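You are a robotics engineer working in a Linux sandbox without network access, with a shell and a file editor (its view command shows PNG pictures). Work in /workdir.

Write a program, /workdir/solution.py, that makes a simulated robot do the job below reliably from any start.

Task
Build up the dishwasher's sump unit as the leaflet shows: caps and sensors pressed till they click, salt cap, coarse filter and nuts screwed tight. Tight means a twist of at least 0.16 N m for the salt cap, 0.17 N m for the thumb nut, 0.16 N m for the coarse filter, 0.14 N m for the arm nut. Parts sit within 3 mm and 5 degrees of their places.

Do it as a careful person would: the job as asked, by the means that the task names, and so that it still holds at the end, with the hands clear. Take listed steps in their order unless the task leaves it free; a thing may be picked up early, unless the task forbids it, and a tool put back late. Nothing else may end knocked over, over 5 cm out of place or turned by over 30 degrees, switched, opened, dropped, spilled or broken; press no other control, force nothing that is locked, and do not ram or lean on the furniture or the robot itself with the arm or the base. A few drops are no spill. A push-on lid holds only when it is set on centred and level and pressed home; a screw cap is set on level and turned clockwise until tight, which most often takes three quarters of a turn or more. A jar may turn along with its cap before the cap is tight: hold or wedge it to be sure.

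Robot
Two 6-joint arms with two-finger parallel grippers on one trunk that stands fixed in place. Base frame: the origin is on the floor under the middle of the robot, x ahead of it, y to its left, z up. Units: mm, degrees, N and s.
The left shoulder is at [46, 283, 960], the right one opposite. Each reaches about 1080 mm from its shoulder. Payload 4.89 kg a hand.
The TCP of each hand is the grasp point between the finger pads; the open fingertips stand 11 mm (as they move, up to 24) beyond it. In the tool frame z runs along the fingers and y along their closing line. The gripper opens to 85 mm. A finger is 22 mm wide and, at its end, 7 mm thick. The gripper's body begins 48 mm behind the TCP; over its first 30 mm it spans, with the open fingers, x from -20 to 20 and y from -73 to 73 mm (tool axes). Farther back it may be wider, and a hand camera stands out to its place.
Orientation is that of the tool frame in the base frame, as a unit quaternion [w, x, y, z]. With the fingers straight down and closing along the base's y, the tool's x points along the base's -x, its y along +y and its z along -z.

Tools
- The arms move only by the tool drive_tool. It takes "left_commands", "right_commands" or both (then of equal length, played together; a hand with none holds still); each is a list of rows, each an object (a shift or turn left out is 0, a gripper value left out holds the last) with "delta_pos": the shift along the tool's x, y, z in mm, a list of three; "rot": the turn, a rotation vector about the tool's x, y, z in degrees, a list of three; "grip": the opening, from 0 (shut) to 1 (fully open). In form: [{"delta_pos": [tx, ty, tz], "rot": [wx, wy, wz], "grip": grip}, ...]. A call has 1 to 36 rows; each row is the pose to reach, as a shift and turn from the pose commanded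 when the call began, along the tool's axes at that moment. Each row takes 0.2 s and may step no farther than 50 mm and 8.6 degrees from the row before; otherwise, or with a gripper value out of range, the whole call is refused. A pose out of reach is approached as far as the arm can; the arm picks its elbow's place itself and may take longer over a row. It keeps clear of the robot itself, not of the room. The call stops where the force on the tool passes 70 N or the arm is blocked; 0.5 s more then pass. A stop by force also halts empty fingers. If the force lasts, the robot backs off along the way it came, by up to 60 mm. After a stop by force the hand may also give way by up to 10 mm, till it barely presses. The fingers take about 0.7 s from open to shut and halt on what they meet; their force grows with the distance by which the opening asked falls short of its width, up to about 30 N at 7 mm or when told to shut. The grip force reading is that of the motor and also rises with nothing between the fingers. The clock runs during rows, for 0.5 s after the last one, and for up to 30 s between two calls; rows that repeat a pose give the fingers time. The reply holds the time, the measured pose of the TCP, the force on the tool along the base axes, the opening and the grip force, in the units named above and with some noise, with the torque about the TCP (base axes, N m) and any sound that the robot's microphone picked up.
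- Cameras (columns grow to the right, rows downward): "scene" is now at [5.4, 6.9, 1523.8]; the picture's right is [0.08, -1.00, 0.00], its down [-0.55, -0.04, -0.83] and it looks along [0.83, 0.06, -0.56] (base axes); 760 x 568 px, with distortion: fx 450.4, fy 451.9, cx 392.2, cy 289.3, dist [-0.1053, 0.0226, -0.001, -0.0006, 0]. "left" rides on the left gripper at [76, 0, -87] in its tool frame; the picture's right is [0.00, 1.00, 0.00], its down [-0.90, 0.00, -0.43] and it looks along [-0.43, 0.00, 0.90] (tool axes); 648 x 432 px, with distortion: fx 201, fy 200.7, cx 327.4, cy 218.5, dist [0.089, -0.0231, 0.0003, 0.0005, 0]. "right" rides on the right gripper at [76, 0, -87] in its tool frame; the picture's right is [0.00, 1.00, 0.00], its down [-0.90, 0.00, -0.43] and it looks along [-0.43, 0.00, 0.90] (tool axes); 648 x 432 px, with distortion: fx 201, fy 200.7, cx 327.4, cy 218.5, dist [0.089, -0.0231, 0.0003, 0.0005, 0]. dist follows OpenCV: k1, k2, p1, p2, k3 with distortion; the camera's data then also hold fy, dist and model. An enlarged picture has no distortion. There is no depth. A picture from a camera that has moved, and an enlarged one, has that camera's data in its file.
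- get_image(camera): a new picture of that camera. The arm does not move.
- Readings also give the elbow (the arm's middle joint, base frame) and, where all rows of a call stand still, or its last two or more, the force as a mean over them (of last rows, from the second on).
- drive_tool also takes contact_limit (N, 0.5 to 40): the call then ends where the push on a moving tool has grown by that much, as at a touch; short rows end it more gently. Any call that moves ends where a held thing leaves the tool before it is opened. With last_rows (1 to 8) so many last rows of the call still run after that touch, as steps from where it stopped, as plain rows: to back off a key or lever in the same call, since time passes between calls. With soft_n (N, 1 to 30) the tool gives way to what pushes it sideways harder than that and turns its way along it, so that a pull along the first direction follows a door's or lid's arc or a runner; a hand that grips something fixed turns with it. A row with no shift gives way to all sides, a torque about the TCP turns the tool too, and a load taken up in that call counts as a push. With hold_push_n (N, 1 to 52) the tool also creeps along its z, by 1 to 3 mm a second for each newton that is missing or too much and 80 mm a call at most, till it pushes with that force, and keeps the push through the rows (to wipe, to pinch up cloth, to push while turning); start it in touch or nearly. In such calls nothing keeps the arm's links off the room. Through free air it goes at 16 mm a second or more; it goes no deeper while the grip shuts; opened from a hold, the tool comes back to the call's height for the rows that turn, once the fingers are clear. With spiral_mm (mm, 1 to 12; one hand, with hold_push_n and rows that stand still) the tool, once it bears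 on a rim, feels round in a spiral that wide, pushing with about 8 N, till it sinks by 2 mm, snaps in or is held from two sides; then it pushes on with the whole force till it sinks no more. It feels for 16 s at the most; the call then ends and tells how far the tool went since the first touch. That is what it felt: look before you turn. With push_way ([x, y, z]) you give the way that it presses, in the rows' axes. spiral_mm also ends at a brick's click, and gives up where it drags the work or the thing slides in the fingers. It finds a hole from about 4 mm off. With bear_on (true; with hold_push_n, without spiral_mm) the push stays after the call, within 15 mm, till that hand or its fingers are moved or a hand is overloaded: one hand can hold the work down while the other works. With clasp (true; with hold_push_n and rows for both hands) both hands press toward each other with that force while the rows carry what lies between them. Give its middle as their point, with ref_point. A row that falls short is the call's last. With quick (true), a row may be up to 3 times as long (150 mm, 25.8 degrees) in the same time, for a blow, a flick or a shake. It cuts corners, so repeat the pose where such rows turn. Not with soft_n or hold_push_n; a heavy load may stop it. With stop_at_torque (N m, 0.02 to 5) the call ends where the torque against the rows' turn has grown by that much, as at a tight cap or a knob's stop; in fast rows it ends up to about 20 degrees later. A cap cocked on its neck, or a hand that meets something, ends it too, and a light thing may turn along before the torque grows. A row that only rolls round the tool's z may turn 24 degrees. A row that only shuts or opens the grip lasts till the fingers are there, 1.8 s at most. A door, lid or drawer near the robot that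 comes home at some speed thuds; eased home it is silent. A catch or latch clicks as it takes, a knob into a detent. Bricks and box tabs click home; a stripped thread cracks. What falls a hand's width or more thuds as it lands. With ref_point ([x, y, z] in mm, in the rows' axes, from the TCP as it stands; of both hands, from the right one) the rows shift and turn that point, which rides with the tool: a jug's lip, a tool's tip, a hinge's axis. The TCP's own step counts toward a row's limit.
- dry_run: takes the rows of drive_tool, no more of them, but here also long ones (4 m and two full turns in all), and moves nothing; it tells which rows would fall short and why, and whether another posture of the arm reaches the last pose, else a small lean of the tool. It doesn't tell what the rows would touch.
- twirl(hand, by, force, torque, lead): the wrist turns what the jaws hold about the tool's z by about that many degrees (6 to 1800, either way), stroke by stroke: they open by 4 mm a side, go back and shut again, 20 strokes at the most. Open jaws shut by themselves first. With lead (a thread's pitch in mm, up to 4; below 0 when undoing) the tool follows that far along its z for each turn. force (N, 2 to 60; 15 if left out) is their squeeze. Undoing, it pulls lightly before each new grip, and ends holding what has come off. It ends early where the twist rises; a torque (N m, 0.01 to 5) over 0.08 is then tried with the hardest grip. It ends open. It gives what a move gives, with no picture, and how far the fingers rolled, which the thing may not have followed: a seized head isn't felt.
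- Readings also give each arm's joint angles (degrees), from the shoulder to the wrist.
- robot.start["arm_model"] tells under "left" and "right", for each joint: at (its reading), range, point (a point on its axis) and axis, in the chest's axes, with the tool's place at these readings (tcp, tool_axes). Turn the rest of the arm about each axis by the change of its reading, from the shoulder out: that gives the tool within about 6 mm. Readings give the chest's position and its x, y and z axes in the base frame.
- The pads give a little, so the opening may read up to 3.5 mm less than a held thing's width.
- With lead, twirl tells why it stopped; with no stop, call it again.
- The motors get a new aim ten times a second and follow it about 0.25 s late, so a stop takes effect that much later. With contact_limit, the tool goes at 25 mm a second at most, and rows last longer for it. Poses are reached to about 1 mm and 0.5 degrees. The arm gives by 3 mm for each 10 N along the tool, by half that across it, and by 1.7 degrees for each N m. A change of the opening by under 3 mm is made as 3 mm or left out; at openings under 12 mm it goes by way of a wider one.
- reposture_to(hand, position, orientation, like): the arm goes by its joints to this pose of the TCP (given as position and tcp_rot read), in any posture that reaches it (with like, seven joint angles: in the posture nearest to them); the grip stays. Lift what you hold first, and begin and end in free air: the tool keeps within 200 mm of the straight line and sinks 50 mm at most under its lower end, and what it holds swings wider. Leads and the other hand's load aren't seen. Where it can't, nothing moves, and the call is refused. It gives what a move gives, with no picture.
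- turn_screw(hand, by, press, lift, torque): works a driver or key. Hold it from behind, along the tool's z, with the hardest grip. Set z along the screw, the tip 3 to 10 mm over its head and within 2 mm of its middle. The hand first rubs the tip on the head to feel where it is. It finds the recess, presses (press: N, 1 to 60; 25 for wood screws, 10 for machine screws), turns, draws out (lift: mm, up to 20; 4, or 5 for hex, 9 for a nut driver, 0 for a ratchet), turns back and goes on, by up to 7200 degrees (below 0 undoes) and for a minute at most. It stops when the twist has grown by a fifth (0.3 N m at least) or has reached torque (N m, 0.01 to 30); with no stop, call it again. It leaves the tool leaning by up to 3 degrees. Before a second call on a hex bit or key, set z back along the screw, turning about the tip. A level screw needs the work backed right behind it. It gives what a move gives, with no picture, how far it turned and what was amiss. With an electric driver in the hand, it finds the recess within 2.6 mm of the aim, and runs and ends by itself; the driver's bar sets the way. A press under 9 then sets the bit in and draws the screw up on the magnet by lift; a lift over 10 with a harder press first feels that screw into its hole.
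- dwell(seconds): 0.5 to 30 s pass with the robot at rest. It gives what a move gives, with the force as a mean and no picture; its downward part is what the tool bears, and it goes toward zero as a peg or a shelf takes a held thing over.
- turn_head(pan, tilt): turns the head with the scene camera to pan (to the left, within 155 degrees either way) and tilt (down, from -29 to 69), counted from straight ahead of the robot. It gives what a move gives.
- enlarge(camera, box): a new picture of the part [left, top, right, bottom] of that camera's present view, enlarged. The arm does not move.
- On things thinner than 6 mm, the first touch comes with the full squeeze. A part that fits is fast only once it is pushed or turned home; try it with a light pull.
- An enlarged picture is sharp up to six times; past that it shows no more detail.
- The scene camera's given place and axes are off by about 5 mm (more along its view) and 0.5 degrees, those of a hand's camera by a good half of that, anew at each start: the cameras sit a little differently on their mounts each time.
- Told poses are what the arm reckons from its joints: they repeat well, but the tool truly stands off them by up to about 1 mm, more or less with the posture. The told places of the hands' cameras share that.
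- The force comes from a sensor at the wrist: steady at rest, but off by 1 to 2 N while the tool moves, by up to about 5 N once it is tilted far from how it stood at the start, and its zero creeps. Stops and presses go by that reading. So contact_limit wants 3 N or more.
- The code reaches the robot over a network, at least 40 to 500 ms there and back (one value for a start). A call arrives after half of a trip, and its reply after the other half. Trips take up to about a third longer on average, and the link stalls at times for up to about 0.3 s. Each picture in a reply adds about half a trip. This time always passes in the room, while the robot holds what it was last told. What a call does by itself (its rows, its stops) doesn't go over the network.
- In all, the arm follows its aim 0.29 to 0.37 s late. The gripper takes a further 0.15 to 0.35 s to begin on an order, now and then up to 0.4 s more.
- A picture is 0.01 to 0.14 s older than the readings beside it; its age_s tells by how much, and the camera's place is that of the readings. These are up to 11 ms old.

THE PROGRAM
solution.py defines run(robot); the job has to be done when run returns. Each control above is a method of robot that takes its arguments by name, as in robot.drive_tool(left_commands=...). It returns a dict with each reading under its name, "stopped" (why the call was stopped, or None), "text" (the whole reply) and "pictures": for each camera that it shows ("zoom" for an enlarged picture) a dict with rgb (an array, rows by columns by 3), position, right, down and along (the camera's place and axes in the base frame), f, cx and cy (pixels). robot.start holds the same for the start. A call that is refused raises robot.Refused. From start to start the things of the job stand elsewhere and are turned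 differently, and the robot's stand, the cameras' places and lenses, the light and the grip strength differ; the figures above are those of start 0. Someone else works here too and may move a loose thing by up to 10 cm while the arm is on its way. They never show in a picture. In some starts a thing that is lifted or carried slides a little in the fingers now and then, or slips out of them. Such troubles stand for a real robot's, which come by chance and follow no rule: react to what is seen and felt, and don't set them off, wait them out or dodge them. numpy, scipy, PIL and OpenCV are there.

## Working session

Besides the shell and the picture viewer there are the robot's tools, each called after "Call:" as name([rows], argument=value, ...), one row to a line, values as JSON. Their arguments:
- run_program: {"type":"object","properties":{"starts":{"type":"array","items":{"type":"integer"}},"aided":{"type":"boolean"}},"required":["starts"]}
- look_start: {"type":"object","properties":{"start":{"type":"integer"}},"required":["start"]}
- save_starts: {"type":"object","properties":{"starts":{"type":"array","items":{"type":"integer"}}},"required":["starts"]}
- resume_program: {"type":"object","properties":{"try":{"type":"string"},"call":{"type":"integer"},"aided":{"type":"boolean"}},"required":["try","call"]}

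Start 0 reads:
time: 0.0
left_position: [505.6, 241.2, 1095.9]
left_tcp_rot: [0.0, 0.001, 1.0, 0.0]
left_wrist_force: [0.0, 0.0, 0.0]
left_ft_torque: [0.0, 0.0, 0.0]
left_width: 85.2
left_grip_force: 0.0
left_joint angles: [5.7, -3.8, 0.0, 100.6, 96.8, 90.0, 5.6]
left_elbow: [31.0, 416.1, 1383.9]
right_position: [515.0, -220.8, 1055.3]
right_tcp_rot: [0.0, 0.0, 1.0, 0.0]
right_wrist_force: [0.0, 0.0, 0.0]
right_ft_torque: [0.0, 0.0, 0.0]
right_width: 85.2
right_grip_force: 0.0
right_joint angles: [8.0, -0.5, 0.0, 103.4, 102.9, 90.0, 8.0]
right_elbow: [55.1, -414.0, 1385.0]
chest position: [-0.1, 0.0, 960.2]
chest axes: [[1.0, 0.0, 0.0], [0.0, 1.0, 0.0], [0.0, 0.0, 1.0]]
head pan, tilt: [4.4, 33.8]
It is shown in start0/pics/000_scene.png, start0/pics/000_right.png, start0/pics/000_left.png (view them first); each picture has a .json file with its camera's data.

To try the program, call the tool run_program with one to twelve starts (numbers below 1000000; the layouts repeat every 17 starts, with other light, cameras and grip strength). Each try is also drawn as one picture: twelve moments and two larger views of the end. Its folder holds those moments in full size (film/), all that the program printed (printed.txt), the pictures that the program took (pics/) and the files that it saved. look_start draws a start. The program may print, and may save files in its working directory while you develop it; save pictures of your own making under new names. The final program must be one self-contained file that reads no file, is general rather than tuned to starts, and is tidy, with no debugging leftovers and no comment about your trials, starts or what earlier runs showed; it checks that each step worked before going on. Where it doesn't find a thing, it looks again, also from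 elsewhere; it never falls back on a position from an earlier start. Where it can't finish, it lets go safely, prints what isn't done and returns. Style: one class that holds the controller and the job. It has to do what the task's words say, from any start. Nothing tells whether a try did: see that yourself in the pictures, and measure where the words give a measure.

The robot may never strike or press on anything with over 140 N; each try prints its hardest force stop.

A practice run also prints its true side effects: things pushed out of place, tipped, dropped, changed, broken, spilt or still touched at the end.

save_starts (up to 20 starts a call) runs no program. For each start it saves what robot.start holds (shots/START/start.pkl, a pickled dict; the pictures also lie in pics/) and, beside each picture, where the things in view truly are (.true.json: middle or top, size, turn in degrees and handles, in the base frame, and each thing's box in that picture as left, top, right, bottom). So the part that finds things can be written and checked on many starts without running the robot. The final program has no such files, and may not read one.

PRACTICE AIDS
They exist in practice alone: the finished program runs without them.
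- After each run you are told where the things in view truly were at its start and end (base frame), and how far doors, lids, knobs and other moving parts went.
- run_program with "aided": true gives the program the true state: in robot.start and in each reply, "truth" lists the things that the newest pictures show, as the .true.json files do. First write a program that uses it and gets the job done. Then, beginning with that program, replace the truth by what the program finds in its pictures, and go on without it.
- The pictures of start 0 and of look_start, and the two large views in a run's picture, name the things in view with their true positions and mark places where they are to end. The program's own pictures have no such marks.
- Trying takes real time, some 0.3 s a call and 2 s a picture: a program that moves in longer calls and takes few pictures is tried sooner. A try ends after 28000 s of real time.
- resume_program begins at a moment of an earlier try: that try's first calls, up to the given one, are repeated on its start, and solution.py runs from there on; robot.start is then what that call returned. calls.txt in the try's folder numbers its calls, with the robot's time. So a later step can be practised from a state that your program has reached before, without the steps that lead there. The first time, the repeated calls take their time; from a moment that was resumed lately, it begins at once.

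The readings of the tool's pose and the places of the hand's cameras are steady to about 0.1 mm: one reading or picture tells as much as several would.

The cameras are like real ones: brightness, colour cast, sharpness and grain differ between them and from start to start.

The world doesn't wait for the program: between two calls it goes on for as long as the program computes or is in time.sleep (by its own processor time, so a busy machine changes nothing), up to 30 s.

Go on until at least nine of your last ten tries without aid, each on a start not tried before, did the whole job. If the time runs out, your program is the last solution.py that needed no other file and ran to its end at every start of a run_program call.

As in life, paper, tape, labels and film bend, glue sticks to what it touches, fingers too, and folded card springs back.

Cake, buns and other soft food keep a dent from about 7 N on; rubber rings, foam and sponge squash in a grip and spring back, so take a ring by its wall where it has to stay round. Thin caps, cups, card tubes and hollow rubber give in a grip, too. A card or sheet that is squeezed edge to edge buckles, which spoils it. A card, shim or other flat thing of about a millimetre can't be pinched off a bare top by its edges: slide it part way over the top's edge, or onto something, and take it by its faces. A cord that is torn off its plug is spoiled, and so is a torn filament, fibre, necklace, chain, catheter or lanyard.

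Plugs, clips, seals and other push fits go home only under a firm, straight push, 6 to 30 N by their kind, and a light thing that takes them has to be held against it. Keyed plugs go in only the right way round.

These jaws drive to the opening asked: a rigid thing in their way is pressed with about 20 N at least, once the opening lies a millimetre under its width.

```bash
cd /workdir; ls -laR . | head -100; cat start0/pics/*.json | head -200; nproc; free -g; python3 -c "import cv2, scipy, numpy; print(cv2.__version__, scipy.__version__, numpy.__version__)"
```

```text
.:
total 16
drwxr-xr-x  4 agent agent 4096 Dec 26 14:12 .
drwxr-xr-x 22 root  root  4096 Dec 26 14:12 ..
drwxr-xr-x  2 agent agent 4096 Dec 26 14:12 pics
drwxr-xr-x  3 agent agent 4096 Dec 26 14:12 start0

./pics:
total 8
drwxr-xr-x 2 agent agent 4096 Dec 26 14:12 .
drwxr-xr-x 4 agent agent 4096 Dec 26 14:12 ..

./start0:
total 12
drwxr-xr-x 3 agent agent 4096 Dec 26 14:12 .
drwxr-xr-x 4 agent agent 4096 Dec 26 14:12 ..
drwxr-xr-x 2 agent agent 4096 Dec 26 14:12 pics

./start0/pics:
total 1440
drwxr-xr-x 2 agent agent   4096 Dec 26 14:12 .
drwxr-xr-x 3 agent agent   4096 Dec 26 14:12 ..
-rw-r--r-- 1 agent agent    272 Jan  1  1970 000_left.json
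-rw-r--r-- 1 agent agent 418918 Jan  1  1970 000_left.png
-rw-r--r-- 1 agent agent    272 Jan  1  1970 000_right.json
-rw-r--r-- 1 agent agent 400901 Jan  1  1970 000_right.png
-rw-r--r-- 1 agent agent    269 Jan  1  1970 000_scene.json
-rw-r--r-- 1 agent agent 630488 Jan  1  1970 000_scene.png
{"position": [429.2, 240.2, 1182.8], "right": [0.0012, 1.0, -0.0013], "down": [0.9022, -0.0005, 0.4314], "along": [0.4314, -0.0017, -0.9022], "f": 201.0, "cx": 327.4, "cy": 218.5, "fy": 200.7, "dist": [0.089, -0.0231, 0.0003, 0.0005, 0], "model": "radial", "age_s": 0.038}{"position": [439.3, -219.4, 1140.9], "right": [0.0003, 1.0, -0.0013], "down": [0.9025, 0.0003, 0.4308], "along": [0.4308, -0.0014, -0.9025], "f": 201.0, "cx": 327.4, "cy": 218.5, "fy": 200.7, "dist": [0.089, -0.0231, 0.0003, 0.0005, 0], "model": "radial", "age_s": 0.043}{"position": [5.4, 6.9, 1523.8], "right": [0.0762, -0.9971, 0.0], "down": [-0.554, -0.0423, -0.8314], "along": [0.829, 0.0633, -0.5557], "f": 450.4, "cx": 392.2, "cy": 289.3, "fy": 451.9, "dist": [-0.1053, 0.0226, -0.001, -0.0006, 0], "model": "radial", "age_s": 0.026}2
               total        used        free      shared  buff/cache   available
Mem:               3           0           3           0           0           3
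Swap:              0           0           0
4.12.0 1.16.1 2.3.5
```

View /workdir/start0/pics/000_scene.png

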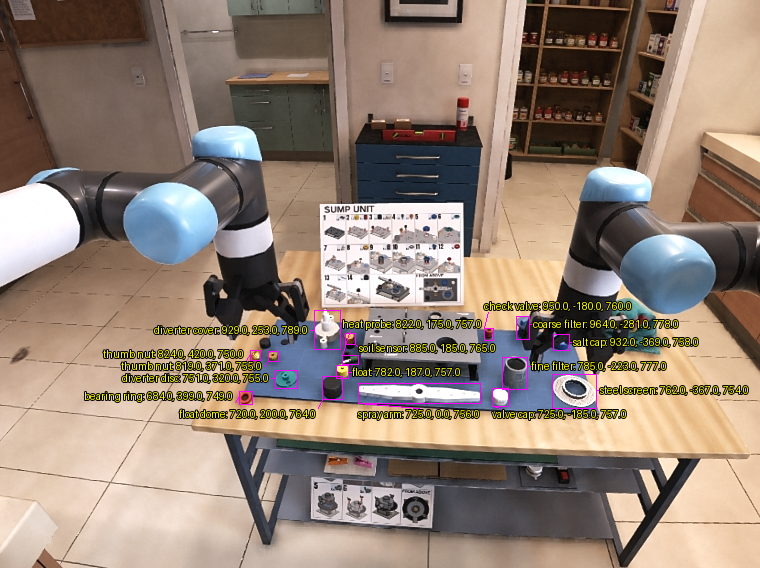

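View /workdir/start0/pics/000_right.png

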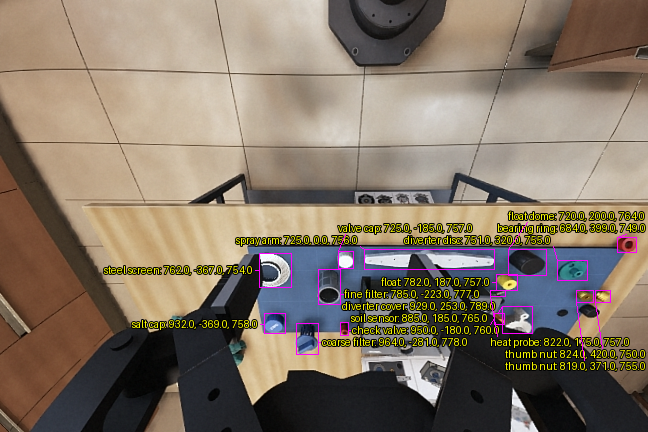

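View /workdir/start0/pics/000_left.png

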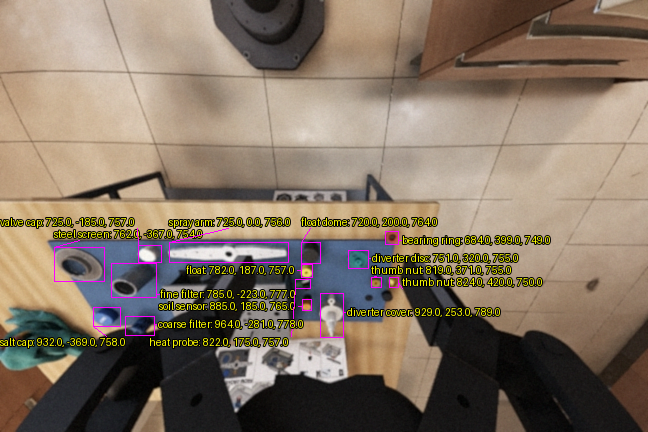

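Call:
save_starts(starts=[0,1,2,3,4,5,6,7,8,9,10,11,12,13,14,15,16])

```text
shots/0: start.pkl, pics/000_scene.true.json, pics/000_right.true.json, pics/000_left.true.json
shots/1: start.pkl, pics/000_scene.true.json, pics/000_right.true.json, pics/000_left.true.json
shots/2: start.pkl, pics/000_scene.true.json, pics/000_right.true.json, pics/000_left.true.json
shots/3: start.pkl, pics/000_scene.true.json, pics/000_right.true.json, pics/000_left.true.json
shots/4: start.pkl, pics/000_scene.true.json, pics/000_right.true.json, pics/000_left.true.json
shots/5: start.pkl, pics/000_scene.true.json, pics/000_right.true.json, pics/000_left.true.json
shots/6: start.pkl, pics/000_scene.true.json, pics/000_right.true.json, pics/000_left.true.json
shots/7: start.pkl, pics/000_scene.true.json, pics/000_right.true.json, pics/000_left.true.json
shots/8: start.pkl, pics/000_scene.true.json, pics/000_right.true.json, pics/000_left.true.json
shots/9: start.pkl, pics/000_scene.true.json, pics/000_right.true.json, pics/000_left.true.json
shots/10: start.pkl, pics/000_scene.true.json, pics/000_right.true.json, pics/000_left.true.json
shots/11: start.pkl, pics/000_scene.true.json, pics/000_right.true.json, pics/000_left.true.json
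shots/12: start.pkl, pics/000_scene.true.json, pics/000_right.true.json, pics/000_left.true.json
shots/13: start.pkl, pics/000_scene.true.json, pics/000_right.true.json, pics/000_left.true.json
shots/14: start.pkl, pics/000_scene.true.json, pics/000_right.true.json, pics/000_left.true.json
shots/15: start.pkl, pics/000_scene.true.json, pics/000_right.true.json, pics/000_left.true.json
shots/16: start.pkl, pics/000_scene.true.json, pics/000_right.true.json, pics/000_left.true.json
```

```bash
cd /workdir; cat > solution.py <<'E'
import numpy as np, cv2
def run(robot):
    s=robot.start
    print({k:(v if k not in('pictures',) else list(v.keys())) for k,v in s.items()})
    def sv(n,r,c='zoom'):
        p=r['pictures'][c]
        cv2.imwrite(n+'.png',p['rgb'][:,:,::-1])
        print(n,{k:v for k,v in p.items() if k!='rgb'},p['rgb'].shape)
    sv('leaf',robot.enlarge(camera='scene',box=[315,198,470,312]))
    sv('leaf1',robot.enlarge(camera='scene',box=[318,200,398,260]))
    sv('leaf2',robot.enlarge(camera='scene',box=[388,200,468,260]))
    sv('leaf3',robot.enlarge(camera='scene',box=[318,250,398,310]))
    sv('leaf4',robot.enlarge(camera='scene',box=[388,250,468,310]))
    sv('base',robot.enlarge(camera='scene',box=[350,300,490,410]))
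    sv('L',robot.enlarge(camera='scene',box=[230,300,370,410]))
    r=robot.enlarge(camera='scene',box=[475,305,615,415])
    sv('R',r)
    print(r['text'])
E
```

```text
(no output)
```

Call:
run_program(starts=[0], aided=true)

```text
start 0: the program ran to its end; ended at 4 s after 8 calls; force stops 0; side effects: none; picture: runs/002_start0/film.png
truly, at the start (base frame, mm): check valve middle [950.0, -180.0, 760.0], turned -40.0 degrees; float middle [782.0, 187.0, 757.0], turned -90.0 degrees; diverter disc middle [751.0, 320.0, 755.0], turned 35.0 degrees; diverter cover middle [929.0, 253.0, 789.0], turned -90.0 degrees; fine filter middle [785.0, -223.0, 777.0], turned -10.0 degrees; steel screen middle [762.0, -367.0, 754.0], turned 17.0 degrees; bearing ring middle [684.0, 399.0, 749.0], turned -21.0 degrees; spray arm middle [725.0, 0.0, 756.0], turned -90.0 degrees; valve cap middle [725.0, -185.0, 757.0], turned -90.0 degrees; soil sensor middle [885.0, 185.0, 765.0], turned -90.0 degrees; heat probe middle [822.0, 175.0, 757.0], turned 30.0 degrees; float dome middle [720.0, 200.0, 764.0], turned -90.0 degrees; salt cap middle [932.0, -369.0, 758.0], turned -48.0 degrees; thumb nut middle [824.0, 420.0, 750.0], turned -169.0 degrees; thumb nut middle [819.0, 371.0, 755.0], turned -173.0 degrees; coarse filter middle [964.0, -281.0, 778.0], turned 127.0 degrees
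truly, at the end (base frame, mm): check valve middle [950.0, -180.0, 760.0], turned -40.0 degrees; float middle [782.0, 187.0, 757.0], turned -90.0 degrees; diverter disc middle [751.0, 320.0, 755.0], turned 35.0 degrees; diverter cover middle [929.0, 253.0, 789.0], turned -90.0 degrees; fine filter middle [785.0, -223.0, 777.0], turned -10.0 degrees; steel screen middle [762.0, -367.0, 754.0], turned 17.0 degrees; bearing ring middle [684.0, 399.0, 749.0], turned -21.0 degrees; spray arm middle [725.0, 0.0, 756.0], turned -90.0 degrees; valve cap middle [725.0, -185.0, 757.0], turned -90.0 degrees; soil sensor middle [885.0, 185.0, 765.0], turned -90.0 degrees; heat probe middle [822.0, 175.0, 757.0], turned 30.0 degrees; float dome middle [720.0, 200.0, 764.0], turned -90.0 degrees; salt cap middle [932.0, -369.0, 758.0], turned -48.0 degrees; thumb nut middle [824.0, 420.0, 750.0], turned -169.0 degrees; thumb nut middle [819.0, 371.0, 755.0], turned -173.0 degrees; coarse filter middle [964.0, -281.0, 778.0], turned 127.0 degrees
], [433.5, -360.6, 337.5], [415.9, -234.8, 337.5], [515.0, -220.9, 237.5]], 'axis': [[0.0, 0.0, 1.0], [-0.1387, 0.9903, 0.0], [0.0, 0.0, 0.0], [-0.1387, 0.9903, 0.0], [0.1387, -0.9903, 0.0], [-0.9903, -0.1387, -0.0003], [0.0003, 0.0001, -1.0]], 'slides': [False, False, False, False, False, False, False], 'tcp': [515.0, -220.9, 95.5], 'tool_axes': [[-1.0, 0.0005, -0.0003], [0.0005, 1.0, 0.0001], [0.0003, 0.0001, -1.0]]}}}
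leaf {'position': array([   5.4,    6.9, 1523.8]), 'right': array([ 0.0762, -0.9971,  0.    ]), 'down': array([-0.554 , -0.0423, -0.8314]), 'along': array([ 0.829 ,  0.0633, -0.5557]), 'f': 2192.2, 'cx': 378.3, 'cy': 451.8, 'age_s': 0.036} (568, 760, 3)
leaf1 {'position': array([   5.4,    6.9, 1523.8]), 'right': array([ 0.0762, -0.9971,  0.    ]), 'down': array([-0.554 , -0.0423, -0.8314]), 'along': array([ 0.829 ,  0.0633, -0.5557]), 'f': 4246.2, 'cx': 704.4, 'cy': 843.8, 'age_s': 0.014} (568, 760, 3)
leaf2 {'position': array([   5.4,    6.9, 1523.8]), 'right': array([ 0.0762, -0.9971,  0.    ]), 'down': array([-0.554 , -0.0423, -0.8314]), 'along': array([ 0.829 ,  0.0633, -0.5557]), 'f': 4239.7, 'cx': 40.3, 'cy': 843.4, 'age_s': 0.033} (568, 760, 3)
leaf3 {'position': array([   5.4,    6.9, 1523.8]), 'right': array([ 0.0762, -0.9971,  0.    ]), 'down': array([-0.554 , -0.0423, -0.8314]), 'along': array([ 0.829 ,  0.0633, -0.5557]), 'f': 4266.3, 'cx': 705.1, 'cy': 372.0, 'age_s': 0.046} (568, 760, 3)
leaf4 {'position': array([   5.4,    6.9, 1523.8]), 'right': array([ 0.0762, -0.9971,  0.    ]), 'down': array([-0.554 , -0.0423, -0.8314]), 'along': array([ 0.829 ,  0.0633, -0.5557]), 'f': 4261.4, 'cx': 39.9, 'cy': 372.4, 'age_s': 0.038} (568, 760, 3)
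base {'position': array([   5.4,    6.9, 1523.8]), 'right': array([ 0.0762, -0.9971,  0.    ]), 'down': array([-0.554 , -0.0423, -0.8314]), 'along': array([ 0.829 ,  0.0633, -0.5557]), 'f': 2300.2, 'cx': 235.3, 'cy': -54.5, 'age_s': 0.021} (568, 760, 3)
L {'position': array([   5.4,    6.9, 1523.8]), 'right': array([ 0.0762, -0.9971,  0.    ]), 'down': array([-0.554 , -0.0423, -0.8314]), 'along': array([ 0.829 ,  0.0633, -0.5557]), 'f': 2279.4, 'cx': 855.5, 'cy': -54.1, 'age_s': 0.043} (568, 760, 3)
R {'position': array([   5.4,    6.9, 1523.8]), 'right': array([ 0.0762, -0.9971,  0.    ]), 'down': array([-0.554 , -0.0423, -0.8314]), 'along': array([ 0.829 ,  0.0633, -0.5557]), 'f': 2241.0, 'cx': -401.6, 'cy': -78.3, 'age_s': 0.025} (568, 760, 3)
4.98 times; it has an f, cx and cy of its own
```

```bash
cd /workdir; ls -R runs/002_start0; cat runs/002_start0/printed.txt | head -c 7000; cat runs/002_start0/calls.txt; cat shots/0/pics/000_scene.true.json
```

```text
runs/002_start0:
L.png
R.png
base.png
calls.txt
film
film.png
leaf.png
leaf1.png
leaf2.png
leaf3.png
leaf4.png
pics
printed.txt
solution.py

runs/002_start0/film:
00_0s.png
01_0s.png
02_0s.png
03_0s.png
04_0s.png
05_0s.png
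06_4s.png
07_4s.png
08_4s.png
09_4s.png
10_4s.png
11_4s.png

runs/002_start0/pics:
000_left.json
000_left.png
000_right.json
000_right.png
000_scene.json
000_scene.png
001_zoom.json
001_zoom.png
002_zoom.json
002_zoom.png
003_zoom.json
003_zoom.png
004_zoom.json
004_zoom.png
005_zoom.json
005_zoom.png
006_zoom.json
006_zoom.png
007_zoom.json
007_zoom.png
008_zoom.json
008_zoom.png
{'stopped': None, 'text': 'time: 0.0\nleft_position: [505.6, 241.2, 1095.9]\nleft_tcp_rot: [0.0, 0.001, 1.0, 0.0]\nleft_wrist_force: [0.0, 0.0, 0.0]\nleft_ft_torque: [0.0, 0.0, 0.0]\nleft_width: 85.2\nleft_grip_force: 0.0\nleft_joint angles: [5.7, -3.8, 0.0, 100.6, 96.8, 90.0, 5.6]\nleft_elbow: [31.0, 416.1, 1383.9]\nright_position: [515.0, -220.8, 1055.3]\nright_tcp_rot: [0.0, 0.0, 1.0, 0.0]\nright_wrist_force: [0.0, 0.0, 0.0]\nright_ft_torque: [0.0, 0.0, 0.0]\nright_width: 85.2\nright_grip_force: 0.0\nright_joint angles: [8.0, -0.5, 0.0, 103.4, 102.9, 90.0, 8.0]\nright_elbow: [55.1, -414.0, 1385.0]\nchest position: [-0.1, 0.0, 960.2]\nchest axes: [[1.0, 0.0, 0.0], [0.0, 1.0, 0.0], [0.0, 0.0, 1.0]]\nhead pan, tilt: [4.4, 33.8]', 'time': 0.0, 'left_position': [505.6, 241.2, 1095.9], 'left_tcp_rot': [0.0, 0.001, 1.0, 0.0], 'left_wrist_force': [0.0, 0.0, 0.0], 'left_ft_torque': [0.0, 0.0, 0.0], 'left_width': 85.2, 'left_grip_force': 0.0, 'left_joint angles': [5.7, -3.8, 0.0, 100.6, 96.8, 90.0, 5.6], 'left_elbow': [31.0, 416.1, 1383.9], 'right_position': [515.0, -220.8, 1055.3], 'right_tcp_rot': [0.0, 0.0, 1.0, 0.0], 'right_wrist_force': [0.0, 0.0, 0.0], 'right_ft_torque': [0.0, 0.0, 0.0], 'right_width': 85.2, 'right_grip_force': 0.0, 'right_joint angles': [8.0, -0.5, 0.0, 103.4, 102.9, 90.0, 8.0], 'right_elbow': [55.1, -414.0, 1385.0], 'chest position': [-0.1, 0.0, 960.2], 'chest axes': [[1.0, 0.0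, 0.0], [0.0, 1.0, 0.0], [0.0, 0.0, 1.0]], 'head pan, tilt': [4.4, 33.8], 'truth': [{'name': 'check valve', 'centre': [950.0, -180.0, 760.0], 'size': [20.0, 20.0, 25.0], 'yaw': -40.0, 'tilt': 0, 'foot_top_z': [748.0, 773.0]}, {'name': 'float', 'centre': [782.0, 187.0, 757.0], 'size': [28.0, 28.0, 19.0], 'yaw': -90.0, 'tilt': 0, 'foot_top_z': [748.0, 767.0]}, {'name': 'diverter disc', 'centre': [751.0, 320.0, 755.0], 'size': [52.0, 52.0, 15.0], 'yaw': 35.0, 'tilt': 0, 'foot_top_z': [748.0, 763.0]}, {'name': 'diverter cover', 'centre': [929.0, 253.0, 789.0], 'size': [66.0, 118.0, 82.0], 'yaw': -90.0, 'tilt': 0, 'foot_top_z': [748.0, 830.0]}, {'name': 'fine filter', 'centre': [785.0, -223.0, 777.0], 'size': [50.0, 50.0, 59.0], 'yaw': -10.0, 'tilt': 0, 'foot_top_z': [748.0, 807.0]}, {'name': 'steel screen', 'centre': [762.0, -367.0, 754.0], 'size': [100.0, 100.0, 13.0], 'yaw': 17.0, 'tilt': 0, 'foot_top_z': [748.0, 761.0]}, {'name': 'bearing ring', 'centre': [684.0, 399.0, 749.0], 'size': [30.0, 30.0, 8.0], 'yaw': -21.0, 'tilt': 19, 'foot_top_z': [739.0, 759.0]}, {'name': 'spray arm', 'centre': [725.0, 0.0, 756.0], 'size': [280.0, 44.0, 16.0], 'yaw': -90.0, 'tilt': 0, 'foot_top_z': [748.0, 763.0]}, {'name': 'valve cap', 'centre': [725.0, -185.0, 757.0], 'size': [35.0, 35.0, 19.0], 'yaw': -90.0, 'tilt': 0, 'foot_top_z': [748.0, 767.0]}, {'name': 'soil sensor', 'centre': [885.0, 185.0, 765.0], 'size': [24.0, 24.0, 35.0], 'yaw': -90.0, 'tilt': 0, 'foot_top_z': [748.0, 783.0]}, {'name': 'heat probe', 'centre': [822.0, 175.0, 757.0], 'size': [18.0, 18.0, 40.0], 'yaw': 30.0, 'tilt': 90, 'foot_top_z': [748.0, 766.0]}, {'name': 'float dome', 'centre': [720.0, 200.0, 764.0], 'size': [43.0, 43.0, 33.0], 'yaw': -90.0, 'tilt': 0, 'foot_top_z': [748.0, 781.0]}, {'name': 'salt cap', 'centre':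 [932.0, -369.0, 758.0], 'size': [48.0, 48.0, 20.0], 'yaw': -48.0, 'tilt': 0, 'foot_top_z': [748.0, 768.0]}, {'name': 'thumb nut', 'centre': [824.0, 420.0, 750.0], 'size': [24.0, 24.0, 15.0], 'yaw': -169.0, 'tilt': 37, 'foot_top_z': [735.0, 765.0]}, {'name': 'thumb nut', 'centre': [819.0, 371.0, 755.0], 'size': [24.0, 24.0, 15.0], 'yaw': -173.0, 'tilt': 0, 'foot_top_z': [748.0, 763.0]}, {'name': 'coarse filter', 'centre': [964.0, -281.0, 778.0], 'size': [58.0, 58.0, 60.0], 'yaw': 127.0, 'tilt': 0, 'foot_top_z': [748.0, 808.0]}], 'pictures': ['scene', 'right', 'left'], 'arm_model': {'left': {'at': [5.65, -3.8, 0.0, 100.58, 96.81, 90.0, 5.57], 'range': [[-170.0, 170.0], [-95.0, 112.0], [0.0, 0.0], [2.0, 164.0], [-66.0, 273.0], [-170.0, 170.0], [-175.0, 175.0]], 'point': [[60.0, 420.0, 0.0], [46.4, 282.7, 0.0], [46.4, 282.7, 0.0], [31.3, 415.8, 424.1], [418.7, 377.5, 377.8], [406.2, 251.1, 377.8], [505.7, 241.2, 277.8]], 'axis': [[0.0, 0.0, -1.0], [0.0985, 0.9951, 0.0], [0.0, 0.0, 0.0], [0.0985, 0.9951, 0.0], [-0.0985, -0.9951, 0.0], [0.9951, -0.0985, 0.0005], [-0.0005, 0.0001, 1.0]], 'slides': [False, False, False, False, False, False, False], 'tcp': [505.8, 241.2, 135.8], 'tool_axes': [[-1.0, 0.0014, -0.0005], [0.0014, 1.0, -0.0001], [0.0005, -0.0001, -1.0]]}, 'right': {'at': [7.98, -0.53, 0.0, 103.43, 102.91, 90.0, 8.0], 'range': [[-170.0, 170.0], [-95.0, 112.0], [0.0, 0.0], [2.0, 164.0], [-66.0, 273.0], [-170.0, 170.0], [-175.0, 175.0]], 'point': [[60.0, -420.0, 0.0], [40.9, -283.3, 0.0], [40.9, -283.3, 0.0], [55.1, -413.6, 425.0], [433.5, -360.6, 337.5], [415.9, -234.8, 337.5], [515.0, -220.9, 237.5]], 'axis': [[0.0, 0.0, 1.0], [-0.1387, 0.9903, 0.0], [0.0, 0.0, 0.0], [-0.1387, 0.9903, 0.0], [0.1387, -0.9903, 0.0], [-0.9903, -0.1387, -0.0003], [0.0003, 0.0001, -1.0]],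 'slides': [False, False, False, False, False, False, False], 'tcp': [515.0, -220.9, 95.5], 'tool_axes': [[-1.0, 0.0005, -0.0003], [0.0005, 1.0, 0.0001], [0.0003, 0.0001, -1.0]]}}}
leaf {'position': array([   5.4,    6.9, 1523.8]), 'right': array([ 0.0762, -0.9971,  0.    ]), 'down': array([-0.554 , -0.0423, -0.8314]), 'along': array([ 0.829 ,  0.0633, -0.5557]), 'f': 2192.2, 'cx': 378.3, 'cy': 451.8, 'age_s': 0.036} (568, 760, 3)
leaf1 {'position': array([   5.4,    6.9, 1523.8]), 'right': array([ 0.0762, -0.9971,  0.    ]), 'down': array([-0.554 , -0.0423, -0.8314]), 'along': array([ 0.829 ,  0.0633, -0.5557]), 'f': 4246.2, 'cx': 704.4, 'cy': 843.8, 'age_s': 0.014} (568, 760, 3)
leaf2 {'position': array([   5.4,    6.9, 1523.8]), 'right': array([ 0.0762, -0.9971,  0.    ]), 'down': array([-0.554 , -0.0423, -0.8314]), 'along': array([ 0.829 ,  0.0633, -0.5557]), 'f': 4239.7, 'cx': 40.3, 'cy': 843.4, 'age_s': 0.033} (568, 760, 3)
leaf3 {'position': array([   5.4,    6.9, 1523.8]), 'right': array([ 0.0762, -0.9971,  0.    ]), 'down': array([-0.554 , -0.0423, -0.8314]), 'along': array([ 0.829 ,  0.0633, -0.5557]), 'f': 4266.3, 'cx': 705.1, 'cy': 372.0, 'age_s': 0.046} (568, 760, 3)
leaf4 {'position': array([   5.4,    6.9, 1523.8]), 'right': array([ 0.0762, -0.9971,  0.    ]), 'down': array([-0.554 , -0.0423, -0.8314]), 'along': array([ 0.829 ,  0.0633, -0.5557]), 'f': 4261.4, 'cx': 39.9, 'cy': 372.4, 'age_s': 0.038} (568, 760, 3)
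base {'position': array([   5.4,    6.9, 1523.8]), 'right': array([ 0.0762, -0.9971,  0.    ]), 'down': array([-0.554 , -0.0423, -0.8314]), 'along': array([ 0.829 ,  0.0633, -0.5557]), 'f': 2300.2, 'cx': 235.3, 'cy': -54.5, 'age_s': 0.021} (568, 760, 3)
L {'position': array([   5.4,    6.9, 1523.8]), 'right': array([ 0.0762, -0.9971,  0.    ]), 'down': array([-0.554 , -0.0423, -0.8314]), 'along': array([ 0.829 ,  0.0633, -0.5557]), 'f': 2279.4, 'cx': 855.5, 'cy': -54.1, 'age_s': 0.043} (568, 760, 3)
R {'position': arra1 0.2 s enlarge
2 0.8 s enlarge
3 1.3 s enlarge
4 1.8 s enlarge
5 2.2 s enlarge
6 2.7 s enlarge
7 3.2 s enlarge
8 3.6 s enlarge
{"time_s": 0.0, "things": [{"name": "check valve", "centre": [950.0, -180.0, 760.0], "size": [20.0, 20.0, 25.0], "yaw": -40.0, "tilt": 0, "foot_top_z": [748.0, 773.0], "box": [484, 328, 493, 340]}, {"name": "float", "centre": [782.0, 187.0, 757.0], "size": [28.0, 28.0, 19.0], "yaw": -90.0, "tilt": 0, "foot_top_z": [748.0, 767.0], "box": [336, 365, 348, 378]}, {"name": "diverter disc", "centre": [751.0, 320.0, 755.0], "size": [52.0, 52.0, 15.0], "yaw": 35.0, "tilt": 0, "foot_top_z": [748.0, 763.0], "box": [275, 370, 297, 388]}, {"name": "diverter cover", "centre": [929.0, 253.0, 789.0], "size": [66.0, 118.0, 82.0], "yaw": -90.0, "tilt": 0, "foot_top_z": [748.0, 830.0], "box": [314, 310, 340, 349]}, {"name": "fine filter", "centre": [785.0, -223.0, 777.0], "size": [50.0, 50.0, 59.0], "yaw": -10.0, "tilt": 0, "foot_top_z": [748.0, 807.0], "box": [502, 357, 527, 389]}, {"name": "steel screen", "centre": [762.0, -367.0, 754.0], "size": [100.0, 100.0, 13.0], "yaw": 17.0, "tilt": 0, "foot_top_z": [748.0, 761.0], "box": [552, 374, 596, 408]}, {"name": "bearing ring", "centre": [684.0, 399.0, 749.0], "size": [30.0, 30.0, 8.0], "yaw": -21.0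, "tilt": 19, "foot_top_z": [739.0, 759.0], "box": [239, 391, 252, 404]}, {"name": "spray arm", "centre": [725.0, 0.0, 756.0], "size": [280.0, 44.0, 16.0], "yaw": -90.0, "tilt": 0, "foot_top_z": [748.0, 763.0], "box": [358, 383, 480, 403]}, {"name": "valve cap", "centre": [725.0, -185.0, 757.0], "size": [35.0, 35.0, 19.0], "yaw": -90.0, "tilt": 0, "foot_top_z": [748.0, 767.0], "box": [492, 388, 508, 406]}, {"name": "soil sensor", "centre": [885.0, 185.0, 765.0], "size": [24.0, 24.0, 35.0], "yaw": -90.0, "tilt": 0, "foot_top_z": [748.0, 783.0], "box": [345, 333, 355, 344]}, {"name": "heat probe", "centre": [822.0, 175.0, 757.0], "size": [18.0, 18.0, 40.0], "yaw": 30.0, "tilt": 90, "foot_top_z": [748.0, 766.0], "box": [342, 355, 358, 364]}, {"name": "float dome", "centre": [720.0, 200.0, 764.0], "size": [43.0, 43.0, 33.0], "yaw": -90.0, "tilt": 0, "foot_top_z": [748.0, 781.0], "box": [322, 376, 342, 399]}, {"name": "salt cap", "centre": [932.0, -369.0, 758.0], "size": [48.0, 48.0, 20.0], "yaw": -48.0, "tilt": 0, "foot_top_z": [748.0, 768.0], "box": [553, 334, 569, 350]}, {"name": "thumb nut", "centre": [824.0, 420.0, 750.0], "size": [24.0, 24.0, 15.0], "yaw": -169.0, "tilt": 37, "foot_top_z": [735.0, 765.0], "box": [250, 350, 260, 360]}, {"name": "thumb nut", "centre": [819.0, 371.0, 755.0], "size": [24.0, 24.0, 15.0], "yaw": -173.0, "tilt": 0, "foot_top_z": [748.0, 763.0], "box": [268, 351, 278, 361]}, {"name": "coarse filter", "centre": [964.0, -281.0, 778.0], "size": [58.0, 58.0, 60.0], "yaw": 127.0, "tilt": 0, "foot_top_z": [748.0, 808.0], "box": [516, 316, 529, 339]}]}
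```

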